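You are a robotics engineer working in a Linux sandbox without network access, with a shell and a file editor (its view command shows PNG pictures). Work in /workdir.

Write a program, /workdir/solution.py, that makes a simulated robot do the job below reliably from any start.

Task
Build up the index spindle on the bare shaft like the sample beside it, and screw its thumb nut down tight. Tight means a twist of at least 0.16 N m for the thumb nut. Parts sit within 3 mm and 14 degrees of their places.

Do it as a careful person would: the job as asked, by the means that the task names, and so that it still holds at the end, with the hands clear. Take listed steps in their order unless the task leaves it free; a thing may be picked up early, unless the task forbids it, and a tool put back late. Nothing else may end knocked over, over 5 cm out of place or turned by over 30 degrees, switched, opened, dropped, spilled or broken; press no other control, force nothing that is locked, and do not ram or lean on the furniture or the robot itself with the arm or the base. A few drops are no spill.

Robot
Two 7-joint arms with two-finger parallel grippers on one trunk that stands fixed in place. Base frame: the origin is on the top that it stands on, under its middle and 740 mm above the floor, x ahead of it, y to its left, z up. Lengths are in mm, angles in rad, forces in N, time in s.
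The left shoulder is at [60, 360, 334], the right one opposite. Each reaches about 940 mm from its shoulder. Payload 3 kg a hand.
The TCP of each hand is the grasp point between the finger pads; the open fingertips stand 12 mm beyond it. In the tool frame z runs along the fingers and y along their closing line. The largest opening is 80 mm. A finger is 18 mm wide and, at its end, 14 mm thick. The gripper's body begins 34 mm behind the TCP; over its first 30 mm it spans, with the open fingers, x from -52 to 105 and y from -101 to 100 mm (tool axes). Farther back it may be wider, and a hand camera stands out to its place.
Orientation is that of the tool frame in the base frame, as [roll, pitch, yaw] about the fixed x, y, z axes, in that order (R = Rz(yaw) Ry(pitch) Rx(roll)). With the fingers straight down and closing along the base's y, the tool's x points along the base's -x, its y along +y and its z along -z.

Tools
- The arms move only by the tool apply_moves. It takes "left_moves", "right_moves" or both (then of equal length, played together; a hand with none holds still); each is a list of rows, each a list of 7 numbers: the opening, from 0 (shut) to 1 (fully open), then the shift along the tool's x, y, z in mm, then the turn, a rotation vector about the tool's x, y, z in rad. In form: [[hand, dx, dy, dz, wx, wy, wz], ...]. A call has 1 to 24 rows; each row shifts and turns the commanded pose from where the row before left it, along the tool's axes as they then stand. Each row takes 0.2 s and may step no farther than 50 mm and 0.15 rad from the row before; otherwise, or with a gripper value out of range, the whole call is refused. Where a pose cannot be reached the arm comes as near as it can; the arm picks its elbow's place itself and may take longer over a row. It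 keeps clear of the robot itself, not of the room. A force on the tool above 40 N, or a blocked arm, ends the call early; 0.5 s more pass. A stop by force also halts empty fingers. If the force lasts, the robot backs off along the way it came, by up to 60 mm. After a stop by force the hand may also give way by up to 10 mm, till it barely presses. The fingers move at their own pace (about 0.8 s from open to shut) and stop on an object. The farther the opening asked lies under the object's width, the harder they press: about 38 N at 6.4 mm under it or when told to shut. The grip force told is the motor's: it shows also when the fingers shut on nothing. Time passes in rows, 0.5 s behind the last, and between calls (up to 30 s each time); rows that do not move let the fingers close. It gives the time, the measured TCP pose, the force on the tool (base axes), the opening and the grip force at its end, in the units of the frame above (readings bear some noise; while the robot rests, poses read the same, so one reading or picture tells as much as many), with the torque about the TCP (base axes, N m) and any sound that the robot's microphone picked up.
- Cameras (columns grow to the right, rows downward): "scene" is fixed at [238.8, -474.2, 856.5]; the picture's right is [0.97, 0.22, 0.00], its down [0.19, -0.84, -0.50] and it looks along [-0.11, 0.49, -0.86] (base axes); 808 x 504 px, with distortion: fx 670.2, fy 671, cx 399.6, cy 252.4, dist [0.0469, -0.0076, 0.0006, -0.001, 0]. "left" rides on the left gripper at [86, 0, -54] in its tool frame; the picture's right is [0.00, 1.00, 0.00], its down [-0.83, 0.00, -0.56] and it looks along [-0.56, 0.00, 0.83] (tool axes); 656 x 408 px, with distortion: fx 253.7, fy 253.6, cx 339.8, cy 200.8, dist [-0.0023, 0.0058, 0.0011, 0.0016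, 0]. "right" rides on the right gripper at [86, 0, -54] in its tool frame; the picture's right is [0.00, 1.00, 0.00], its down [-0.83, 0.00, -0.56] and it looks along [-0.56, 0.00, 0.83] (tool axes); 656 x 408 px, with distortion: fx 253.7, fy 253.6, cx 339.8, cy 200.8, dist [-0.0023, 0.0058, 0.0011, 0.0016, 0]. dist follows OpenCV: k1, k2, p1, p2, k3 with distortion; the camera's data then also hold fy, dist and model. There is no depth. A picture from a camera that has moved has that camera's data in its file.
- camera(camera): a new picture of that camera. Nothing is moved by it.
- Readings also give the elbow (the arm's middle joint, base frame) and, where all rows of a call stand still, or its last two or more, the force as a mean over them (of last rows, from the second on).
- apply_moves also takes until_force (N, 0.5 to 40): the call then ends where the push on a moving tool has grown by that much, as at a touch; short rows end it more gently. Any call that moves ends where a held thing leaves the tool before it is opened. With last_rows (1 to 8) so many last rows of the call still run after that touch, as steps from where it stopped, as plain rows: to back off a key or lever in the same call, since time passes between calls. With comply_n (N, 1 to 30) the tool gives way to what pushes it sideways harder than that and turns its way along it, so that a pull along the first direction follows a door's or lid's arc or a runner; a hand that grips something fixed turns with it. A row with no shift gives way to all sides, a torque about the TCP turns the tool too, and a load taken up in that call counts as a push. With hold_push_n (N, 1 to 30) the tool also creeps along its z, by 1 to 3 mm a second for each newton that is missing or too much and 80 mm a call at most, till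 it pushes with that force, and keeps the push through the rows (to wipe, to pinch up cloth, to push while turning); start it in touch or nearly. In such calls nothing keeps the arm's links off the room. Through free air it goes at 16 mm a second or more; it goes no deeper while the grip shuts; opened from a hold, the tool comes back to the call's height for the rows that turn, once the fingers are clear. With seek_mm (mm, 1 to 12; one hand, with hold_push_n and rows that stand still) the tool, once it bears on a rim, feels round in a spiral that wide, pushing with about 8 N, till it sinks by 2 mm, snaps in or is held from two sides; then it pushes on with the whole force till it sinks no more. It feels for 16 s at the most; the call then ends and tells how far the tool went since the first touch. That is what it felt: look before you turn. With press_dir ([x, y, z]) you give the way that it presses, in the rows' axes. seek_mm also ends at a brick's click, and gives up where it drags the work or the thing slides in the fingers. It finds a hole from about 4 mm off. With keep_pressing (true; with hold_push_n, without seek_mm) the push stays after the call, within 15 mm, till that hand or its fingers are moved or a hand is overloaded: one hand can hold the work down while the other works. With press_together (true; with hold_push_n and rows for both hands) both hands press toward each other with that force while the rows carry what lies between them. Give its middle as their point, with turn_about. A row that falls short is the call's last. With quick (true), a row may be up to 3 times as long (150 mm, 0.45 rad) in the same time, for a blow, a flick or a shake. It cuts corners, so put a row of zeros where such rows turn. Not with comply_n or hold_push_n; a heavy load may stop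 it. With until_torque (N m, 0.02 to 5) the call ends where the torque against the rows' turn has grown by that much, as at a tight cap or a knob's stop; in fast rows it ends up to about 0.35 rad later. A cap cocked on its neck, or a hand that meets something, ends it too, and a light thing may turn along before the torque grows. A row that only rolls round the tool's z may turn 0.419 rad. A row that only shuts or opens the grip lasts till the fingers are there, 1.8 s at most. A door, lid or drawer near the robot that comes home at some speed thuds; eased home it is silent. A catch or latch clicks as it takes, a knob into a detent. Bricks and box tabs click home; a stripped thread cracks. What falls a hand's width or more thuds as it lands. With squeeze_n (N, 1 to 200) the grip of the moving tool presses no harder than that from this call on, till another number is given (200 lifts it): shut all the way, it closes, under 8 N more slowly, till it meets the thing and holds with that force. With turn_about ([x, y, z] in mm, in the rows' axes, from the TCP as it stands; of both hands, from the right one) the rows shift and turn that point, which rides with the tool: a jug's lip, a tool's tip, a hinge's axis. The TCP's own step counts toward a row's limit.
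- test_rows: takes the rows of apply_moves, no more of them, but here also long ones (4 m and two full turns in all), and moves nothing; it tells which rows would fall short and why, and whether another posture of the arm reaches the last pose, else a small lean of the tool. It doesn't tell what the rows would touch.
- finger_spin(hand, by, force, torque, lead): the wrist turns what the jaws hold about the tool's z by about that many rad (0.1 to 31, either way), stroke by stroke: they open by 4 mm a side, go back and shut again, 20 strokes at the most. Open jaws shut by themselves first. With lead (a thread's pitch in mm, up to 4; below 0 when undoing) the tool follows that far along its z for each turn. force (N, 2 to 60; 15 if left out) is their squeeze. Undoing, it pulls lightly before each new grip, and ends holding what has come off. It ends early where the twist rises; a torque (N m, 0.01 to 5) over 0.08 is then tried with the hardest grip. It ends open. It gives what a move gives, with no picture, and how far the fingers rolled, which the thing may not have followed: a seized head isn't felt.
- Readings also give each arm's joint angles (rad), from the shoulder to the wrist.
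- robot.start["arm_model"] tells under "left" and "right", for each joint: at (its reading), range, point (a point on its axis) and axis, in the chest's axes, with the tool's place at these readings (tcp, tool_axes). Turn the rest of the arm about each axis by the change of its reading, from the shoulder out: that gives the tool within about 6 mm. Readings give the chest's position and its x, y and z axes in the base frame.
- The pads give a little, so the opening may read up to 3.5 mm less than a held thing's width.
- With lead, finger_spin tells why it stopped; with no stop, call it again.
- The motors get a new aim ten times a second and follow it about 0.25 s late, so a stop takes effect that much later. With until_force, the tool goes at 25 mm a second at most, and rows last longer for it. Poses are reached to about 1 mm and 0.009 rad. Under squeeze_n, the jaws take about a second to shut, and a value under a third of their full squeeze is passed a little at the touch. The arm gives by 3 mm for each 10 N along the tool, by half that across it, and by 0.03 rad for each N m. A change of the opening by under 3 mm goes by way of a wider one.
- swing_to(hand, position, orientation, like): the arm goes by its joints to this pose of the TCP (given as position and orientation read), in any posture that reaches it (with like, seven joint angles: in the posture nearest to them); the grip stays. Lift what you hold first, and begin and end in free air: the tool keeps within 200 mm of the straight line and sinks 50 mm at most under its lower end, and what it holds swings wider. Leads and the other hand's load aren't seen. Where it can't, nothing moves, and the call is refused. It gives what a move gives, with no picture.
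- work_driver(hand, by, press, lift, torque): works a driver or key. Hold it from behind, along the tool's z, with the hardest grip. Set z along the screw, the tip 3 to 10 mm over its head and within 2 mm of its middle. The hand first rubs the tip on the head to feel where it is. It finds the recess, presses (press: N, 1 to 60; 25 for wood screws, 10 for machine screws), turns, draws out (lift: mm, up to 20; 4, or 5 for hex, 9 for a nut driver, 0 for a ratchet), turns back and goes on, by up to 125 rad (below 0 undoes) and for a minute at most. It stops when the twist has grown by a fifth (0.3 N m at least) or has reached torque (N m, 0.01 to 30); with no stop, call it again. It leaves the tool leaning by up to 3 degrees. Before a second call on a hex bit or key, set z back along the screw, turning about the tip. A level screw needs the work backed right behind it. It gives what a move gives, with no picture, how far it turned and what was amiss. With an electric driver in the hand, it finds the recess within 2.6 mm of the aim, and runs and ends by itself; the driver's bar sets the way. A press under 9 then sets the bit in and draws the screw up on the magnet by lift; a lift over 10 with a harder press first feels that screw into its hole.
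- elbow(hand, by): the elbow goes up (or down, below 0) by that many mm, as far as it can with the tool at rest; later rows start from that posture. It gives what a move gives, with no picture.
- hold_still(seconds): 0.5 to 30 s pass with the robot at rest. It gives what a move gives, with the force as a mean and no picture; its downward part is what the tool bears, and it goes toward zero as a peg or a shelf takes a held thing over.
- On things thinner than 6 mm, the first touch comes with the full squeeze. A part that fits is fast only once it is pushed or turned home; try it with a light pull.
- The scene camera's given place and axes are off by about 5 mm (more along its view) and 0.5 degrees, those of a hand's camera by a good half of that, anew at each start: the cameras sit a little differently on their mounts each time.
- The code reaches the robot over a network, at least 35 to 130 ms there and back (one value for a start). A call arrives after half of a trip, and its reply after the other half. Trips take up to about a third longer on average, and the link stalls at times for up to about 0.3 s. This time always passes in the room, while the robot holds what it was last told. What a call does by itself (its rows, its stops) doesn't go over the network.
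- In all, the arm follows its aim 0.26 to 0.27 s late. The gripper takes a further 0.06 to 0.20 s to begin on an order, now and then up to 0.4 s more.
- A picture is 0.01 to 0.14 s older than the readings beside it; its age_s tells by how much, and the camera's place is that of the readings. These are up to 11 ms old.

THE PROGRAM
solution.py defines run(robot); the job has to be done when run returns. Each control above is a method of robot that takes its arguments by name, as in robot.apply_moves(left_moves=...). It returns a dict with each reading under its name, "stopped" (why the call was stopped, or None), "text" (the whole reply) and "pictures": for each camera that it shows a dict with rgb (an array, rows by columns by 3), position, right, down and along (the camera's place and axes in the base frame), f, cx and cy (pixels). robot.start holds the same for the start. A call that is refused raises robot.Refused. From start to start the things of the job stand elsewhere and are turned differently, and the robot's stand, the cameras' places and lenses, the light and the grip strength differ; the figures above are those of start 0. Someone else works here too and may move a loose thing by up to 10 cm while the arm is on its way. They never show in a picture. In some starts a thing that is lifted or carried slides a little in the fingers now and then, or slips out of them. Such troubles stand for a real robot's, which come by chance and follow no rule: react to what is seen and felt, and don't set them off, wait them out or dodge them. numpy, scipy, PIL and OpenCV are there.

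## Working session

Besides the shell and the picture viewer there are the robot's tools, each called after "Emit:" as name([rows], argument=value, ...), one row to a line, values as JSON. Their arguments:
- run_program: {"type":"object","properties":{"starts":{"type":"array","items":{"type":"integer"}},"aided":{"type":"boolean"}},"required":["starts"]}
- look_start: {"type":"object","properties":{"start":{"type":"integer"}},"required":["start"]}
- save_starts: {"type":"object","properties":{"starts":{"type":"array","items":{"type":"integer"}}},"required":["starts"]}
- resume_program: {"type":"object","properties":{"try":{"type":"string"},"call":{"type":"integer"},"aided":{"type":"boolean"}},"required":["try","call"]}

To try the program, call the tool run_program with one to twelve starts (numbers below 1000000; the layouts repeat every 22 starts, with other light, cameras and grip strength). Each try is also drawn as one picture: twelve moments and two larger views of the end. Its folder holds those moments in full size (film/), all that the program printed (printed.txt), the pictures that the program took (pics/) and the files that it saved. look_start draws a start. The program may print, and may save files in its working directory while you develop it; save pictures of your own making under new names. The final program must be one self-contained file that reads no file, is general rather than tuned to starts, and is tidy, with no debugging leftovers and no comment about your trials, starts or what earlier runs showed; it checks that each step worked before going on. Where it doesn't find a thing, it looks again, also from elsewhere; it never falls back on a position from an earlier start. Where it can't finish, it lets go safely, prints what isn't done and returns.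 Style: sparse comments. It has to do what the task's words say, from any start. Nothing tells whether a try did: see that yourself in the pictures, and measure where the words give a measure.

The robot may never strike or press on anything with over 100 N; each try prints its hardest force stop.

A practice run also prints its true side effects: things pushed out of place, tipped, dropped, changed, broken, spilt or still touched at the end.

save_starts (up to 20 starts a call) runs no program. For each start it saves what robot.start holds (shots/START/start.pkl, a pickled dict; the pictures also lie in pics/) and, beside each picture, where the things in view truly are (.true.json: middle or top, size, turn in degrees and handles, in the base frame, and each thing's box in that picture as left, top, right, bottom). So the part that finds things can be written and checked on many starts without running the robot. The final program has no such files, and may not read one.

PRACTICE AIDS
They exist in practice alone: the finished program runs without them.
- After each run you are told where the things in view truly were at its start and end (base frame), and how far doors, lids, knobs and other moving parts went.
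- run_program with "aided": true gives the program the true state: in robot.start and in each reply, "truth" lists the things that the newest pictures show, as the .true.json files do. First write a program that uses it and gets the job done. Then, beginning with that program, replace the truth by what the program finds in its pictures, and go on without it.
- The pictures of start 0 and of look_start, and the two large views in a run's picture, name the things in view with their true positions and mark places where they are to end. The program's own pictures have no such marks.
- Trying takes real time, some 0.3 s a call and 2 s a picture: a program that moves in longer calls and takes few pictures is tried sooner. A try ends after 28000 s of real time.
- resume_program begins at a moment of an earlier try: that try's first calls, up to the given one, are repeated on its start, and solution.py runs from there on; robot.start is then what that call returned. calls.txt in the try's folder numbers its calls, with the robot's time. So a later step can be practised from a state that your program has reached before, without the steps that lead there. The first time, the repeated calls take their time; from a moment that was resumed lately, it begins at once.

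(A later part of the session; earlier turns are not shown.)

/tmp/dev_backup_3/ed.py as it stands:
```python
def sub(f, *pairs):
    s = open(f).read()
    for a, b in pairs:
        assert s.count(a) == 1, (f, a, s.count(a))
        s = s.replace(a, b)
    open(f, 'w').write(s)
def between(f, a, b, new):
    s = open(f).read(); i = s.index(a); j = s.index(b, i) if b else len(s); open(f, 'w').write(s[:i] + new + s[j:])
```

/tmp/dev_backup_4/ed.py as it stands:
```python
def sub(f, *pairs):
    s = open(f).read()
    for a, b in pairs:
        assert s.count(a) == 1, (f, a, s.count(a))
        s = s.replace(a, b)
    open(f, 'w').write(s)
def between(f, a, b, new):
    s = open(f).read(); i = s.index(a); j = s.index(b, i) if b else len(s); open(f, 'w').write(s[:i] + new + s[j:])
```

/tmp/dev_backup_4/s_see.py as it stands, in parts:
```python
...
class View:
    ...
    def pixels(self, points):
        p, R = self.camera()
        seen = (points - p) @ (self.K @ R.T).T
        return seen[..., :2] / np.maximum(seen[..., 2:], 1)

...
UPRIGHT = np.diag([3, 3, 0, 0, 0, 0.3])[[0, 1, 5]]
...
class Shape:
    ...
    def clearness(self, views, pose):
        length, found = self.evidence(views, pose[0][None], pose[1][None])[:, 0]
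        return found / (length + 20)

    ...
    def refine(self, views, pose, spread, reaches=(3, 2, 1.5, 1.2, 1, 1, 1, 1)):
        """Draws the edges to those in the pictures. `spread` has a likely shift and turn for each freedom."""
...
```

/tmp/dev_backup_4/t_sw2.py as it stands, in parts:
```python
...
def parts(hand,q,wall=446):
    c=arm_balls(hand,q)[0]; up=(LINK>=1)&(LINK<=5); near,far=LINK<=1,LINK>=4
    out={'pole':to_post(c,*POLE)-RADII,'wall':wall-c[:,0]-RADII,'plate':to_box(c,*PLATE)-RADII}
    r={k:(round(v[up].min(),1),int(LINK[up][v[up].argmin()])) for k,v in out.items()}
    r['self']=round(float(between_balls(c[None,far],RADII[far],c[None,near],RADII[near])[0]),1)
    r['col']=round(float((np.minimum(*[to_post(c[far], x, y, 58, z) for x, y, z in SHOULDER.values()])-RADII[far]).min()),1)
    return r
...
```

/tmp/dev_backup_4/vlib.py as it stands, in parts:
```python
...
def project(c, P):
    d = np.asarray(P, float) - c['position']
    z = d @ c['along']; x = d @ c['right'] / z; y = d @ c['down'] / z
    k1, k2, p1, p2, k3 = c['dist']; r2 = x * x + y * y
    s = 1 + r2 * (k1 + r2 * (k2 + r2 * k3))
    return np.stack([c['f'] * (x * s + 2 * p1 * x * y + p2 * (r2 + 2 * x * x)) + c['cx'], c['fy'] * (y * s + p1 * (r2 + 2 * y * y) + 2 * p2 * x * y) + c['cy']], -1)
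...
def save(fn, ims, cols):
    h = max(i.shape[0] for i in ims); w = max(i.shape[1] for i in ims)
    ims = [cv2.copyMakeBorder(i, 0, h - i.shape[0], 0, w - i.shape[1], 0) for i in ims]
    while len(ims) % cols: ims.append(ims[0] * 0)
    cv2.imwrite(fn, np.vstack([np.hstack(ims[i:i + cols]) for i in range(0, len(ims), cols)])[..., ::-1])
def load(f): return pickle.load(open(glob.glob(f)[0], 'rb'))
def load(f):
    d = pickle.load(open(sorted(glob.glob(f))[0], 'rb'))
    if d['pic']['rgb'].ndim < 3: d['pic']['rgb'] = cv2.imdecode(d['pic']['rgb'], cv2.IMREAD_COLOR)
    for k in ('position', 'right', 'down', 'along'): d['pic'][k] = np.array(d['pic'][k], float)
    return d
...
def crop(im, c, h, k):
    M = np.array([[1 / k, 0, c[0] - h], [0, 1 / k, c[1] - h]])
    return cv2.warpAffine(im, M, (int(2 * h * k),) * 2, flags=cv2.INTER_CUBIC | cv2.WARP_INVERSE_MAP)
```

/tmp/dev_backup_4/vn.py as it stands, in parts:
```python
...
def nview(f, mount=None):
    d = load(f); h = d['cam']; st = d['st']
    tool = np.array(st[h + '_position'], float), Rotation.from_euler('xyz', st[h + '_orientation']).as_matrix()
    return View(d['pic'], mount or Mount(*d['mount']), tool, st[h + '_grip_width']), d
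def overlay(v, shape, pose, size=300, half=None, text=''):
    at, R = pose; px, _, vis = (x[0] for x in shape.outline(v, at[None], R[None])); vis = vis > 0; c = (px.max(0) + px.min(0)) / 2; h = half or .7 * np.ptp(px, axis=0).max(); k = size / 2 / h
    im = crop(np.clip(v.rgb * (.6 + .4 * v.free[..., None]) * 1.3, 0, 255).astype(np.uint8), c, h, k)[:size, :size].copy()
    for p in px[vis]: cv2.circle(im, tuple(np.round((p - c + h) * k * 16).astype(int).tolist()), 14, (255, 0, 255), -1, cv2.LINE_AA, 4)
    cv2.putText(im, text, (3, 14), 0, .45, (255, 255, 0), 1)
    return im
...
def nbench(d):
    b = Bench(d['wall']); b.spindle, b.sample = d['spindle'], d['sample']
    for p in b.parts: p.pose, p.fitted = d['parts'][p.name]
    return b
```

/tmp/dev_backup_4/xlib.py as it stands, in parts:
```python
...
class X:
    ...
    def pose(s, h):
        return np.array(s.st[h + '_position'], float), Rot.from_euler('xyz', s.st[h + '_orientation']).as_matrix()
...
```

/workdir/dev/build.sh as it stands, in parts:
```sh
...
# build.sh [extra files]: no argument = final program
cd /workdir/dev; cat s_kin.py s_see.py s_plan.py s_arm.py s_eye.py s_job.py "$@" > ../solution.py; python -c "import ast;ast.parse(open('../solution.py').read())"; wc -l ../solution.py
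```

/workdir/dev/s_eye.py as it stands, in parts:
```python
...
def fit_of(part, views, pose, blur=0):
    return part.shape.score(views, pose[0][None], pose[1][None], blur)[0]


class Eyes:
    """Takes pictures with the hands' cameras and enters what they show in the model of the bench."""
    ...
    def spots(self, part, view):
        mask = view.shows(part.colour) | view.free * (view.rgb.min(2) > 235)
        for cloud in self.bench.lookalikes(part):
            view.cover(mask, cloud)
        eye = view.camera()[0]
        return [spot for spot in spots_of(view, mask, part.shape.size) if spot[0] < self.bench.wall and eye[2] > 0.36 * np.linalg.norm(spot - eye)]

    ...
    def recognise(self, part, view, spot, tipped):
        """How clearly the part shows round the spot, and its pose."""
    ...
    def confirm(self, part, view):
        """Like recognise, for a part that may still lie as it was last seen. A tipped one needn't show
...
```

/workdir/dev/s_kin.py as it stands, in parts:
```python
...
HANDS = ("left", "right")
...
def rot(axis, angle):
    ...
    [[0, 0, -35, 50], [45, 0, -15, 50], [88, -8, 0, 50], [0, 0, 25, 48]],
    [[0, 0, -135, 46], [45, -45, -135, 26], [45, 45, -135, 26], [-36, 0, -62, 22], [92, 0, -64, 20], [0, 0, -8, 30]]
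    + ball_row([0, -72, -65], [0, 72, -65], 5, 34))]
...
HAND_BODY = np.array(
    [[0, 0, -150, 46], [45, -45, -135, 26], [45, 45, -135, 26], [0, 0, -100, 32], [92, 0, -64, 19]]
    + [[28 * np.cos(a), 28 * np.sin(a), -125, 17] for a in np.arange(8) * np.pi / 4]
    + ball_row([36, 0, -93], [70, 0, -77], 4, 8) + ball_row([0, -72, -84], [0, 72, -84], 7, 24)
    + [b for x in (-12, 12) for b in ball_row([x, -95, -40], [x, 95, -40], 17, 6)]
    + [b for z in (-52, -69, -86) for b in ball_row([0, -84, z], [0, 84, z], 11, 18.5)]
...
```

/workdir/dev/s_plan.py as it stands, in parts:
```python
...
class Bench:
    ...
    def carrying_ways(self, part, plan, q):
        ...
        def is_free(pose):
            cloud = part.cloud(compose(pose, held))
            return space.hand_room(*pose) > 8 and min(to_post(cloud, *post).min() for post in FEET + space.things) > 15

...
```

```bash
cd /workdir/dev; ls ../runs/038_start93/pics | grep scene; cat t_ov.py | head -40; tail -42 ../runs/038_start93/trace.txt | head -5; cat ../runs/038_start93/printed.txt | cut -c1-150 | head -30; cat ../runs/038_start93/pics/*scene.json | head -c 900
```

```text
000_scene.json
000_scene.png
377_scene.json
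377_scene.png
382_scene.json
382_scene.png
385_scene.json
385_scene.png
387_scene.json
387_scene.png
389_scene.json
389_scene.png
391_scene.json
391_scene.png
393_scene.json
393_scene.png
395_scene.json
395_scene.png
397_scene.json
397_scene.png
399_scene.json
399_scene.png
401_scene.json
401_scene.png
403_scene.json
403_scene.png
406_scene.json
406_scene.png
from vn import *
ims = []
for s in (1, 3):
    st = pickle.load(open(f'../shots/{s}/start.pkl', 'rb')); pic = st['pictures']['scene']
    for k in ('position', 'right', 'down', 'along'): pic[k] = np.array(pic[k], float)
    im = cv2.resize(pic['rgb'], None, fx=1.5, fy=1.5); raw = im.copy()
    for h in HANDS:
        c = arm_balls(h, np.array(st[h + '_joint angles']))[0]; px = project(pic, c) * 1.5; z = (c - pic['position']) @ pic['along']
        for p, r, l, d in zip(px, RADII, LINK, z):
            if d > 50 and l in (1, 2, 3, 4, 5, 6): cv2.circle(im, tuple(p.astype(int).tolist()), int(r * pic['f'] / d * 1.5), {3: (0, 255, 0), 4: (255, 0, 0), 5: (0, 0, 255), 1: (255,255,0), 2: (0,255,255), 6: (255,0,255)}[l], 1)
    ims += [im]
save('/tmp/a.png', ims, 1)
496.4   on shaft disc True [154.8   0.1  55.8] t0 y-179 err [-0.2  0.1 -0.2] y-0 T0 0.95
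496.4 FITTED disc [154.8   0.1  55.8] t0 y-179 err [-0.2  0.1 -0.2] y-0 T0
496.4 plan spacer [163.2 255.4  -0. ] t0 y142 err [ 1.2  0.4 -0. ] y0 T0 right m10 p-0.16 Grasp stage 13s
551.6 look 37 approach right [170.9 250.7  70.9]
551.6    rec spacer 0.84 [162.  255.5   0. ] t0 y-78 err [0.  0.5 0. ] y-0 T0
52 survey [154.7  -0. ] 179.9 [254.7 260. ] 446.0 pdsft missing []
143  SLIPPED at [275.2 -46.4  48.8] 0.3
152  FIND pulley 1 views [303.8 -58.5  -0. ] t0 y-32 err [-0.2  0.5 -0. ] y4 T0
174  SLIPPED at [229.3 -30.1  64.7] 0.1
183  FIND pulley 1 views [232.6 -35.3  -0. ] t0 y-99 err [-0.4 -0.3 -0. ] y2 T0
206  SLIPPED at [154.2  -0.1 145.6] 0.0
228  FIND pulley 3 views [372.9 -60.2  19. ] t84 y-166 err [-2.1  5.8  0. ] y-102 T90
290  set down pulley [309.6  -3.1  19.2] t89 y-134 err [ 6.6 -7.1  0.2] y93 T90
316  moved pulley [309.6  -3.1  19.2] [296.9   9.4  19.2] t89 y-136 err [-6.1  5.4  0.2] y91 T90
326  SLIPPED at [307.3  -3.   48.6] 0.0
336  FIND pulley 1 views [306.   38.1   0. ] t0 y68 err [  1.    0.1 -10. ] y-179 T180
629 travel True
630 [1.02, 0.57, 0.65, 2.17, 2.28, 0.16, 0.18]
632 True [ 12.3 181.6  49.1] [1.06, 0.61, 0.58, 2.16, 2.34, 0.2, 0.13] [-0.2 -0.9 -0.3] [0.0, -0.03, -0.01]
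633 True [ 23.8 177.4  48.7] [1.04, 0.59, 0.57, 2.18, 2.34, 0.21, 0.12] [-0.4  0.7  0. ] [0.01, -0.03, -0.01]
634 True [ 31.3 172.9  49.5] [1.04, 0.58, 0.55, 2.2, 2.37, 0.22, 0.12] [0.  0.1 0.5] [0.02, 0.01, -0.01]
635 True [ 40.2 170.3  48.5] [1.03, 0.57, 0.55, 2.21, 2.37, 0.23, 0.12] [ 0.6  0.  -0.4] [0.03, 0.01, -0.01]
636 True [ 50.4 166.4  49. ] [1.02, 0.56, 0.54, 2.22, 2.39, 0.24, 0.12] [ 0.8 -0.2  0.3] [0.0, 0.02, 0.03]
637 True [ 59.8 163.5  49.5] [1.01, 0.55, 0.52, 2.24, 2.4, 0.25, 0.11] [-0.6  0.4 -0.7] [-0.03, 0.04, -0.01]
638 True [ 67.9 159.3  48.6] [1.0, 0.54, 0.51, 2.25, 2.42, 0.26, 0.1] [ 0.3  0.6 -1.2] [0.03, 0.0, -0.02]
640 True [ 78.3 156.8  49.9] [1.0, 0.52, 0.5, 2.26, 2.43, 0.27, 0.1] [-0.7  1.2 -0.2] [0.0, 0.02, 0.02]
640 True [ 87.7 151.4  48.2] [0.99, 0.52, 0.49, 2.28, 2.44, 0.28, 0.1] [-0.1  0.   0.2] [0.01, 0.0, -0.01]
642 True [ 95.6 150.4  48.2] [0.97, 0.52, 0.48, 2.28, 2.44, 0.29, 0.11] [ 0.1 -0.6 -0.1] [-0.02, 0.02, -0.01]
643 True [106.1 146.   50. ] [0.96, 0.5, 0.48, 2.29, 2.45, 0.29, 0.11] [ 0.3  0.3 -0.1] [-0.05, 0.01, 0.01]
644 True [114.7 141.7  48.4] [0.95, 0.5, 0.46, 2.3, 2.46, 0.3, 0.1] [ 1.2 -0.3  0.4] [0.01, 0.01, 0.03]
645 True [123.7 139.9  49.6] [0.96, 0.48, 0.44, 2.31, 2.49, 0.31, 0.09] [-0.4  0.5  0.2] [0.03, 0.01, -0.01]
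646 True [133.9 135.3  49. ] [0.93, 0.48, 0.45, 2.32, 2.47, 0.31, 0.11] [0.3 0.2 0. ] [-0.03, 0.0, 0.02]
647 True [142.1 131.4  48.8] [0.92, 0.48, 0.44, 2.33, 2.48, 0.33, 0.1] [-0.1 -0.6  0. ] [-0.01, 0.03, 0.0]
648 True [150.9 129.2  48.7] [0.92, 0.47, 0.42, 2.33, 2.5, 0.32, 0.1] [ 0.7 -0.1  0. ] [-0.04, 0.0, 0.01]
649 True [162.2 124.4  49.9] [0.9, 0.46, 0.42, 2.34, 2.48, 0.33, 0.12] [-0.1 -0.6 -1.8] [-0.02, 0.03, -0.01]
{"position": [291.4, -609.2, 645.3], "right": [0.946, 0.3241, 0.0], "down": [0.1971, -0.5753, -0.7938], "along": [-0.2573, 0.751, -0.6081], "f": 670.2, "cx": 399.6, "cy": 252.4, "fy": 671.0, "dist": [0.0469, -0.0076, 0.0006, -0.001, 0], "model": "radial", "age_s": 0.097}{"position": [291.4, -609.2, 645.3], "right": [0.946, 0.3241, 0.0], "down": [0.1971, -0.5753, -0.7938], "along": [-0.2573, 0.751, -0.6081], "f": 670.2, "cx": 399.6, "cy": 252.4, "fy": 671.0, "dist": [0.0469, -0.0076, 0.0006, -0.001, 0], "model": "radial", "age_s": 0.076}{"position": [291.4, -609.2, 645.3], "right": [0.946, 0.3241, 0.0], "down": [0.1971, -0.5753, -0.7938], "along": [-0.2573, 0.751, -0.6081], "f": 670.2, "cx": 399.6, "cy": 252.4, "fy": 671.0, "dist": [0.0469, -0.0076, 0.0006, -0.001, 0], "model": "radial", "age_s": 0.094}{"position": [291.4, -609.2, 645.3], "right": [0.946, 0.3241, 0.0], "down": [0.1971, -0
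```

```bash
cd /workdir/dev; cat > t_ov2.py <<'EOF'
from vn import *
from PIL import Image
ims = []
for f in sorted(glob.glob('../shots/*/start.pkl'), key=lambda f: int(f.split('/')[2])):
    st = pickle.load(open(f, 'rb')); pic = st['pictures']['scene']
    for k in ('position', 'right', 'down', 'along'): pic[k] = np.array(pic[k], float)
    for h in HANDS:
        p = np.array(st[h + '_position']); R = Rotation.from_euler('xyz', st[h + '_orientation']).as_matrix()
        c0 = p + R @ (0, 0, -100); m = project(pic, c0[None])[0]; d = (c0 - pic['position']) @ pic['along']; half = 135 * pic['f'] / d
        if d < 100 or not (half * .6 < m[0] < 808 - half * .6 and half * .5 < m[1] < 504 - half * .5): continue
        k = 200 / half; M = np.array([[k, 0, 200 - k * m[0]], [0, k, 200 - k * m[1]]]); im = cv2.warpAffine(pic['rgb'], M, (400, 400), flags=cv2.INTER_CUBIC)
        B = HAND_BODY[(HAND_BODY[:, 3] > 20)]; c = p + B[:, :3] @ R.T; px = (project(pic, c) - m) * k + 200; z = (c - pic['position']) @ pic['along']
        for q, r, dd in zip(px, B[:, 3], z): cv2.circle(im, tuple(q.astype(int).tolist()), int(r * pic['f'] / dd * k), (255, 0, 255), 1)
        for ax, col in ((0, (255, 0, 0)), (1, (0, 200, 0))):
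            e = (project(pic, np.array([p + R @ (0, 0, -128), p + R @ (0, 0, -128) + 100 * R[:, ax]])) - m) * k + 200; cv2.arrowedLine(im, *[tuple(x.astype(int).tolist()) for x in e], col, 1)
        cv2.putText(im, f.split('/')[2] + h, (4, 16), 0, .6, (255, 255, 0), 2); ims.append(im)
print(len(ims)); ims = (ims + [ims[0] * 0] * 12)[:12]
Image.fromarray(np.vstack([np.hstack(ims[i:i + 4]) for i in range(0, 12, 4)])).save('/tmp/a.png')
EOF
python t_ov2.py
```

```text
31
```

View /tmp/a.png

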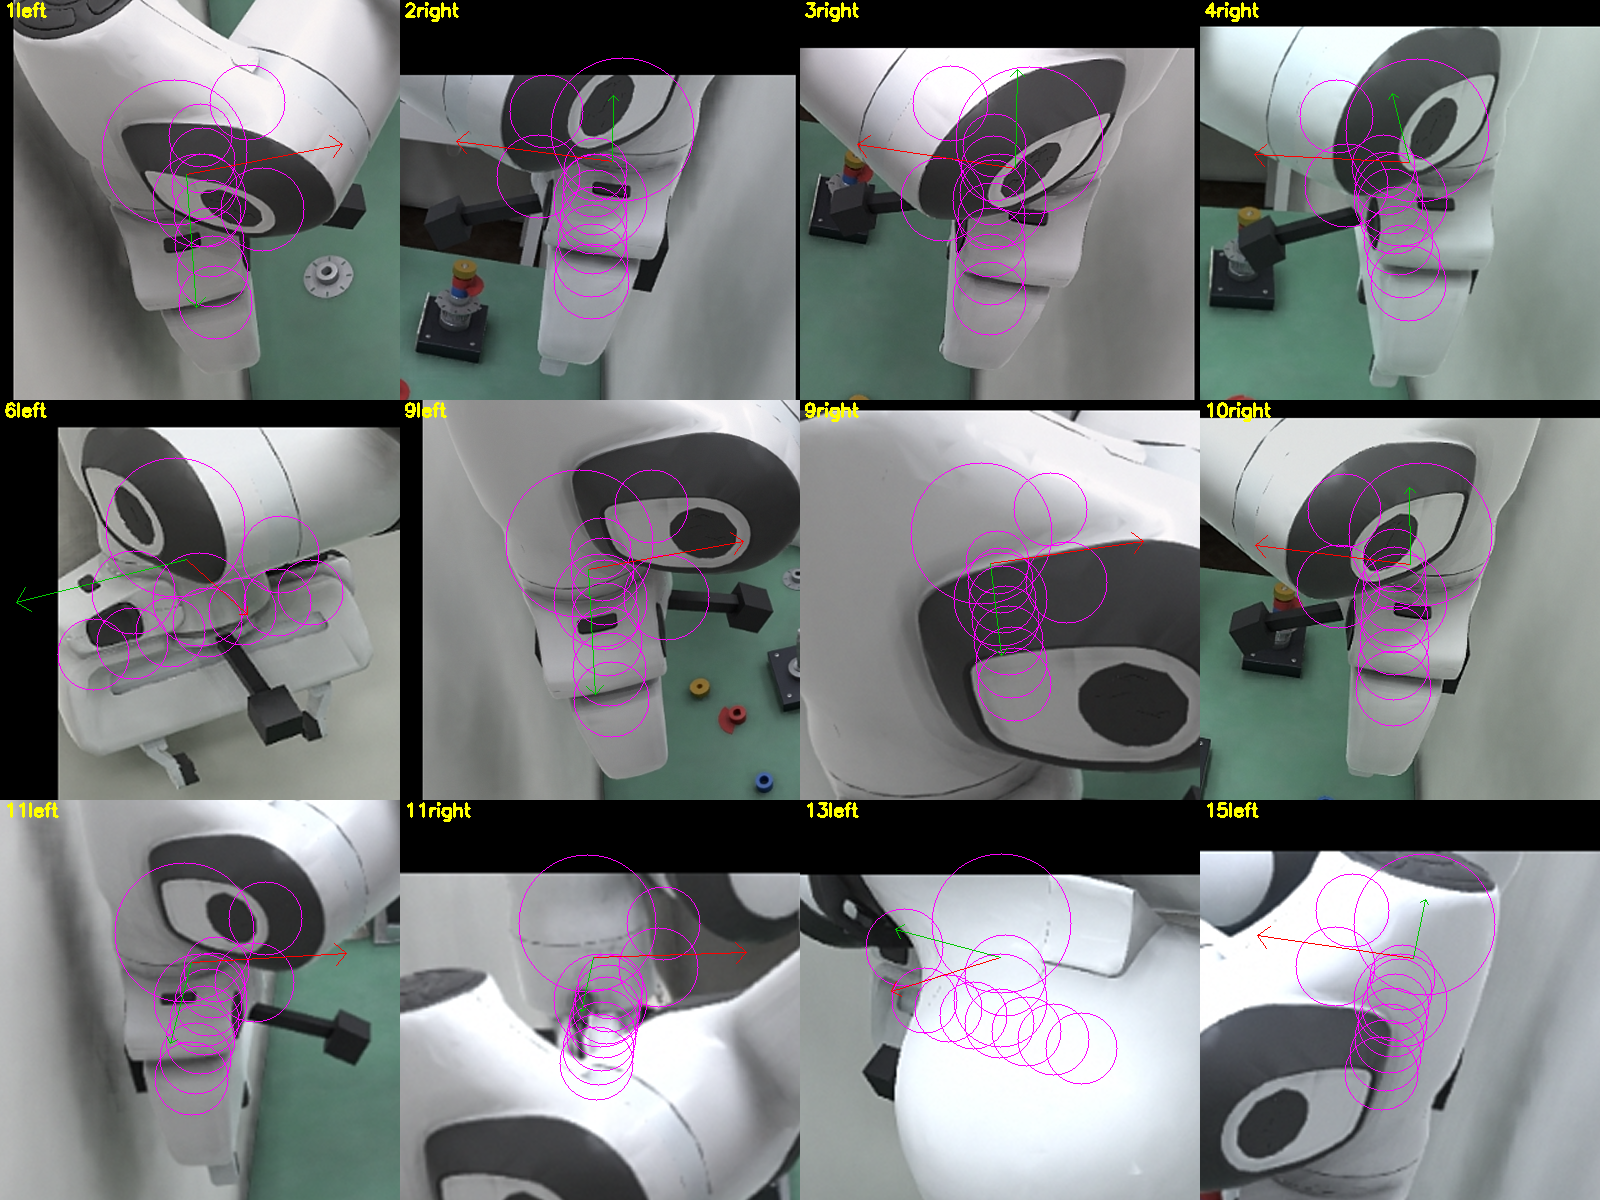

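```bash
cd /workdir/dev; cat > p_tmp.py <<'EOF'
from ed import *
sub('s_kin.py', ("[[0, 0, -135, 46], [45, -45, -135, 26], [45, 45, -135, 26], [-36", "[[0, 0, -135, 46], [0, -58, -122, 36], [0, 58, -122, 36], [-36"),
("""    [[0, 0, -150, 46], [45, -45, -135, 26], [45, 45, -135, 26], [0, 0, -100, 32], [92, 0, -64, 19]]
""", """    [[0, 0, -150, 46], [0, 0, -100, 32], [92, 0, -64, 19]]
    + [[x, side * y, z, 19] for x in (-16, 16) for side in (-1, 1) for y, z in ((40, -136), (50, -118), (72, -118))]
"""))
sub('t_ov2.py', ("HAND_BODY[(HAND_BODY[:, 3] > 20)]", "HAND_BODY[(HAND_BODY[:, 3] == 19)]"), ("ims = (ims + [ims[0] * 0] * 12)[:12]", "ims = [ims[k] for k in (0, 1, 4, 5, 7, 8, 12, 13, 14, 15, 16, 17)]"))
EOF
python p_tmp.py; python t_ov2.py; OMP_NUM_THREADS=1 python t_hit.py | head -4
```

```text
31
[  5.5 184.3  69.7] -0.9485152224967821 0.7430000000000001 [0.98 0.59 0.68 2.17 2.27 0.14 0.18] 448.0
[(np.float64(9.9), array([281.,  80., 145.]), np.float64(-1.65))]
[array([  4.  , 184.  ,  49.43]), array([ 59.47, 163.2 ,  49.43]), array([ 59.47, 163.2 , 145.43]), array([281.35,  80.  , 145.43])]
[  4. 184.  69.] -0.95 [0.99 0.59 0.67 2.17 2.28 0.15 0.17] hand 30 arm 17 [('[   0    0   19 2000]', (25, 3)), ('[ 60. 360. 102. 151.]', (36, 6))]
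```

View /tmp/a.png

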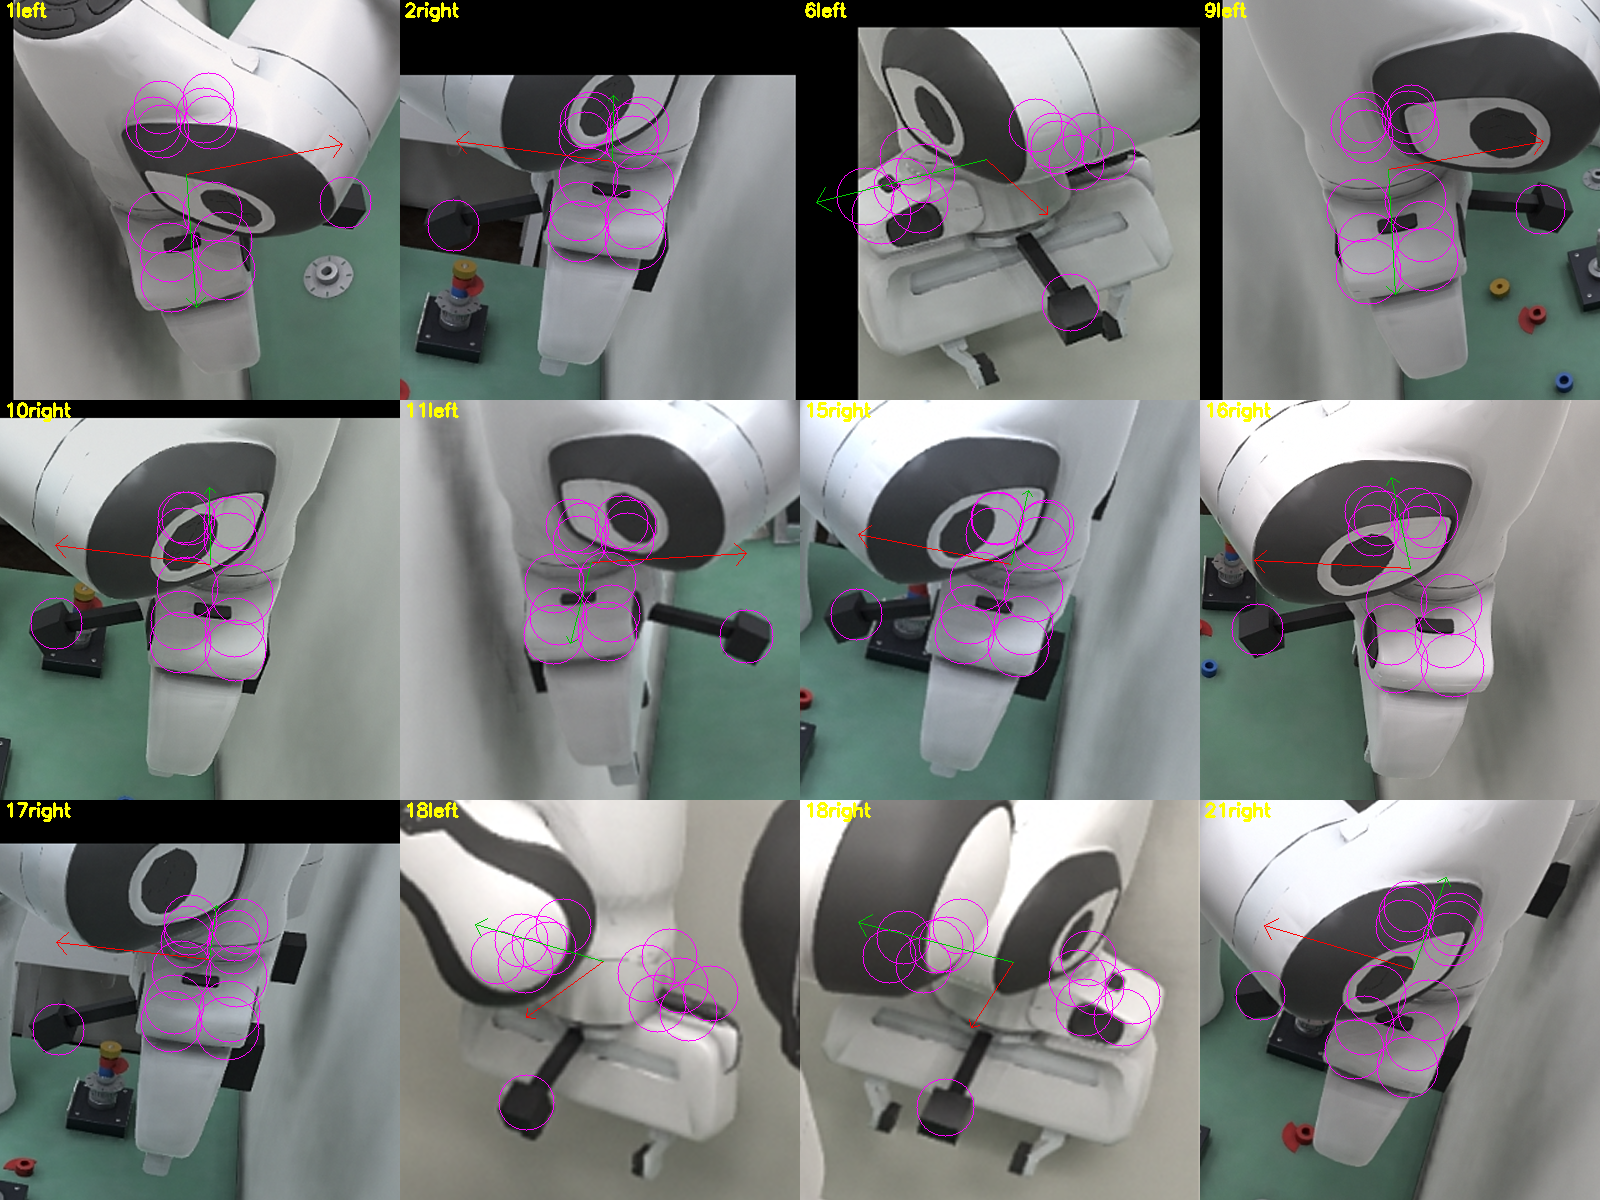

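```bash
cd /workdir/dev; sed -i 's/return space.hand_room(\*pose) > 8 and min/return space.hand_room(*pose) > 12 and min/' s_plan.py; cat > t_x.py <<'EOF'
from vn import *
from PIL import Image
np.set_printoptions(suppress=True, precision=2, linewidth=200)
v, d = nview('../runs/037_start80/p010_pulley_approach.pkl'); b = nbench(d); p = b.parts[0]; e = Eyes(None, b)
print(p.pose[0], p.flat, e.spots(p, v)); c = e.confirm(p, v); print('confirm', c[0], c[1][0], fit_of(p, [v], c[1]))
s = e.spots(p, v)[0]; r0 = e.recognise(p, v, s, False); print(r0[0], r0[1][0], fit_of(p, [v], r0[1])); r = e.recognise(p, v, s, True); print(r[0], r[1][0], r[1][1][2, 2], fit_of(p, [v], r[1]))
true = np.array([36, 140, 0.]), rot(2, np.radians(-28)); t = p.shape.refine([v], true, UPRIGHT); print(t[0], fit_of(p, [v], t), p.shape.clearness([v], t))
ims = [overlay(v, p.shape, x, 330, 90) for x in (c[1], r0[1], r[1], t)]
a = np.clip(v.rgb, 0, 255).astype(np.uint8)
v2, d2 = nview('../runs/037_start88/p024_pulley_approach.pkl'); v3, d3 = nview('../runs/037_start88/p016_pulley_approach.pkl')
cr = [crop(np.clip(w.rgb * 1.2, 0, 255).astype(np.uint8), w.pixels(np.array(dd['T']['pulley']['centre'], float)), 55, 3)[:330, :330] for w, dd in ((v2, d2), (v3, d3))]
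Image.fromarray(np.vstack([np.hstack(ims), np.hstack([cv2.resize(a, (660, 330))] + cr)])).save('/tmp/a.png')
EOF
OMP_NUM_THREADS=1 python t_x.py
```

```text
[ 35.8  141.12   0.  ] -0.4758717549143329 [array([ 12., 140.,   9.]), array([ 62., 270.,   9.])]
confirm 0.8776817403875894 [ 35.28 140.29   0.  ] 129.92522215609537
0.862144872127417 [ 35.24 140.29   0.  ] 127.77896958940353
0.8644024606434693 [ 35.24 140.29   0.  ] 0.9999999999999999 128.2680895272504
[ 35.36 140.28   0.  ] 134.53164353131822 0.8931250938457352
```

View /tmp/a.png

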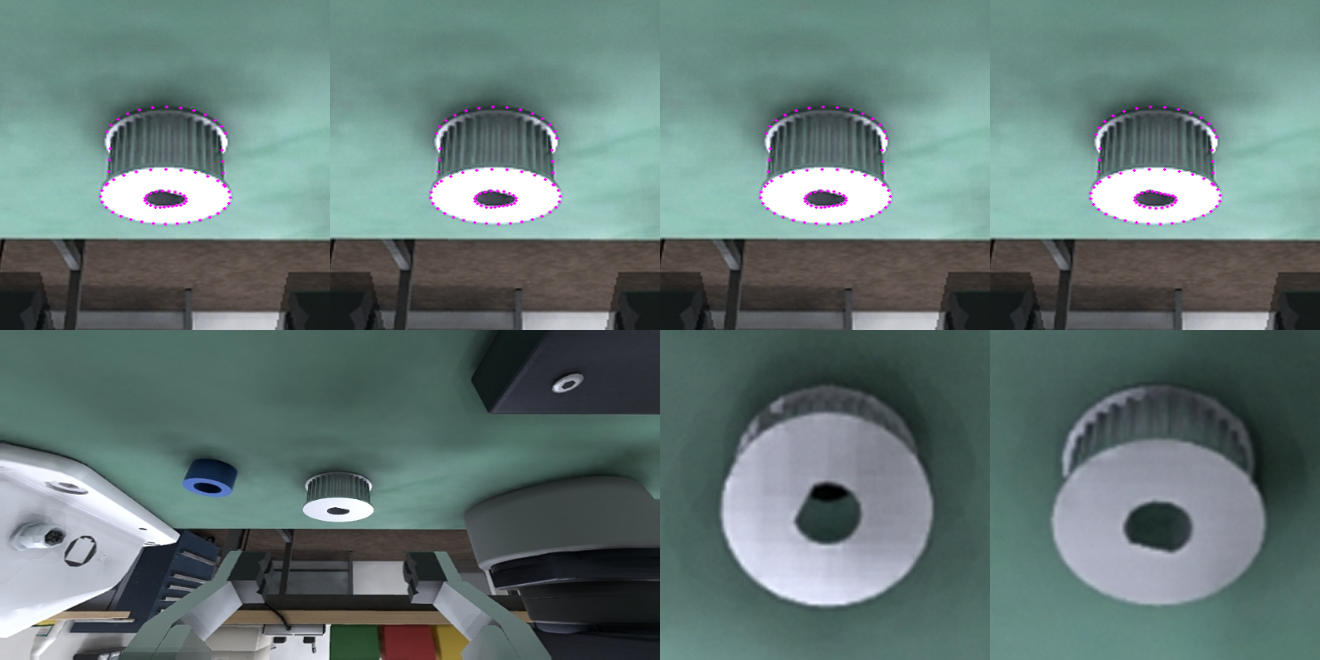

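```bash
cd /workdir/dev; ls; cat build.sh; wc -l s_*.py d_log.py
```

```text
build.sh
crop.py
d_job.py
d_log.py
e1.py
e10.py
e11.py
e12.py
e13.py
e14.py
e15.py
e16.py
e2.py
e3.py
e4.py
e5.py
e6.py
e7.py
e8.py
e9.py
ed.py
kin0.py
kin1.py
lay.py
mont.py
old
ov.py
p_tmp.py
s_arm.py
s_eye.py
s_job.py
s_kin.py
s_plan.py
s_reach.py
s_see.py
t_blk.py
t_cf.py
t_h.py
t_h2.py
t_hard.py
t_hit.py
t_low.py
t_mc.py
t_mc2.py
t_mc3.py
t_mc4.py
t_near.py
t_os.py
t_os2.py
t_ov.py
t_ov2.py
t_p2.py
t_p3.py
t_path.py
t_plan.py
t_probe.py
t_probe2.py
t_probe3.py
t_probe4.py
t_probe5.py
t_probe6.py
t_probe7.py
t_probe8.py
t_probe9.py
t_rake.py
t_rake2.py
t_reach.py
t_ref.py
t_ro.py
t_sp.py
t_sw.py
t_sw2.py
t_t2.py
t_t3.py
t_tight.py
t_tip.py
t_tq.py
t_x.py
v1.py
v10.py
v11.py
v12.py
v13.py
v14.py
v15.py
v16.py
v17.py
v18.py
v19.py
v2.py
v3.py
v4.py
v5.py
v6.py
v7.py
v8.py
v9.py
v_cal.py
v_cal2.py
v_cal3.py
vlib.py
vn.py
vt.py
x2.py
xlib.py
#!/bin/bash
# build.sh [extra files]: no argument = final program
cd /workdir/dev; cat s_kin.py s_see.py s_plan.py s_arm.py s_eye.py s_job.py "$@" > ../solution.py; python -c "import ast;ast.parse(open('../solution.py').read())"; wc -l ../solution.py
  106 s_arm.py
  217 s_eye.py
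  259 s_job.py
  292 s_kin.py
  500 s_plan.py
   25 s_reach.py
  331 s_see.py
  162 d_log.py
 1892 total
```

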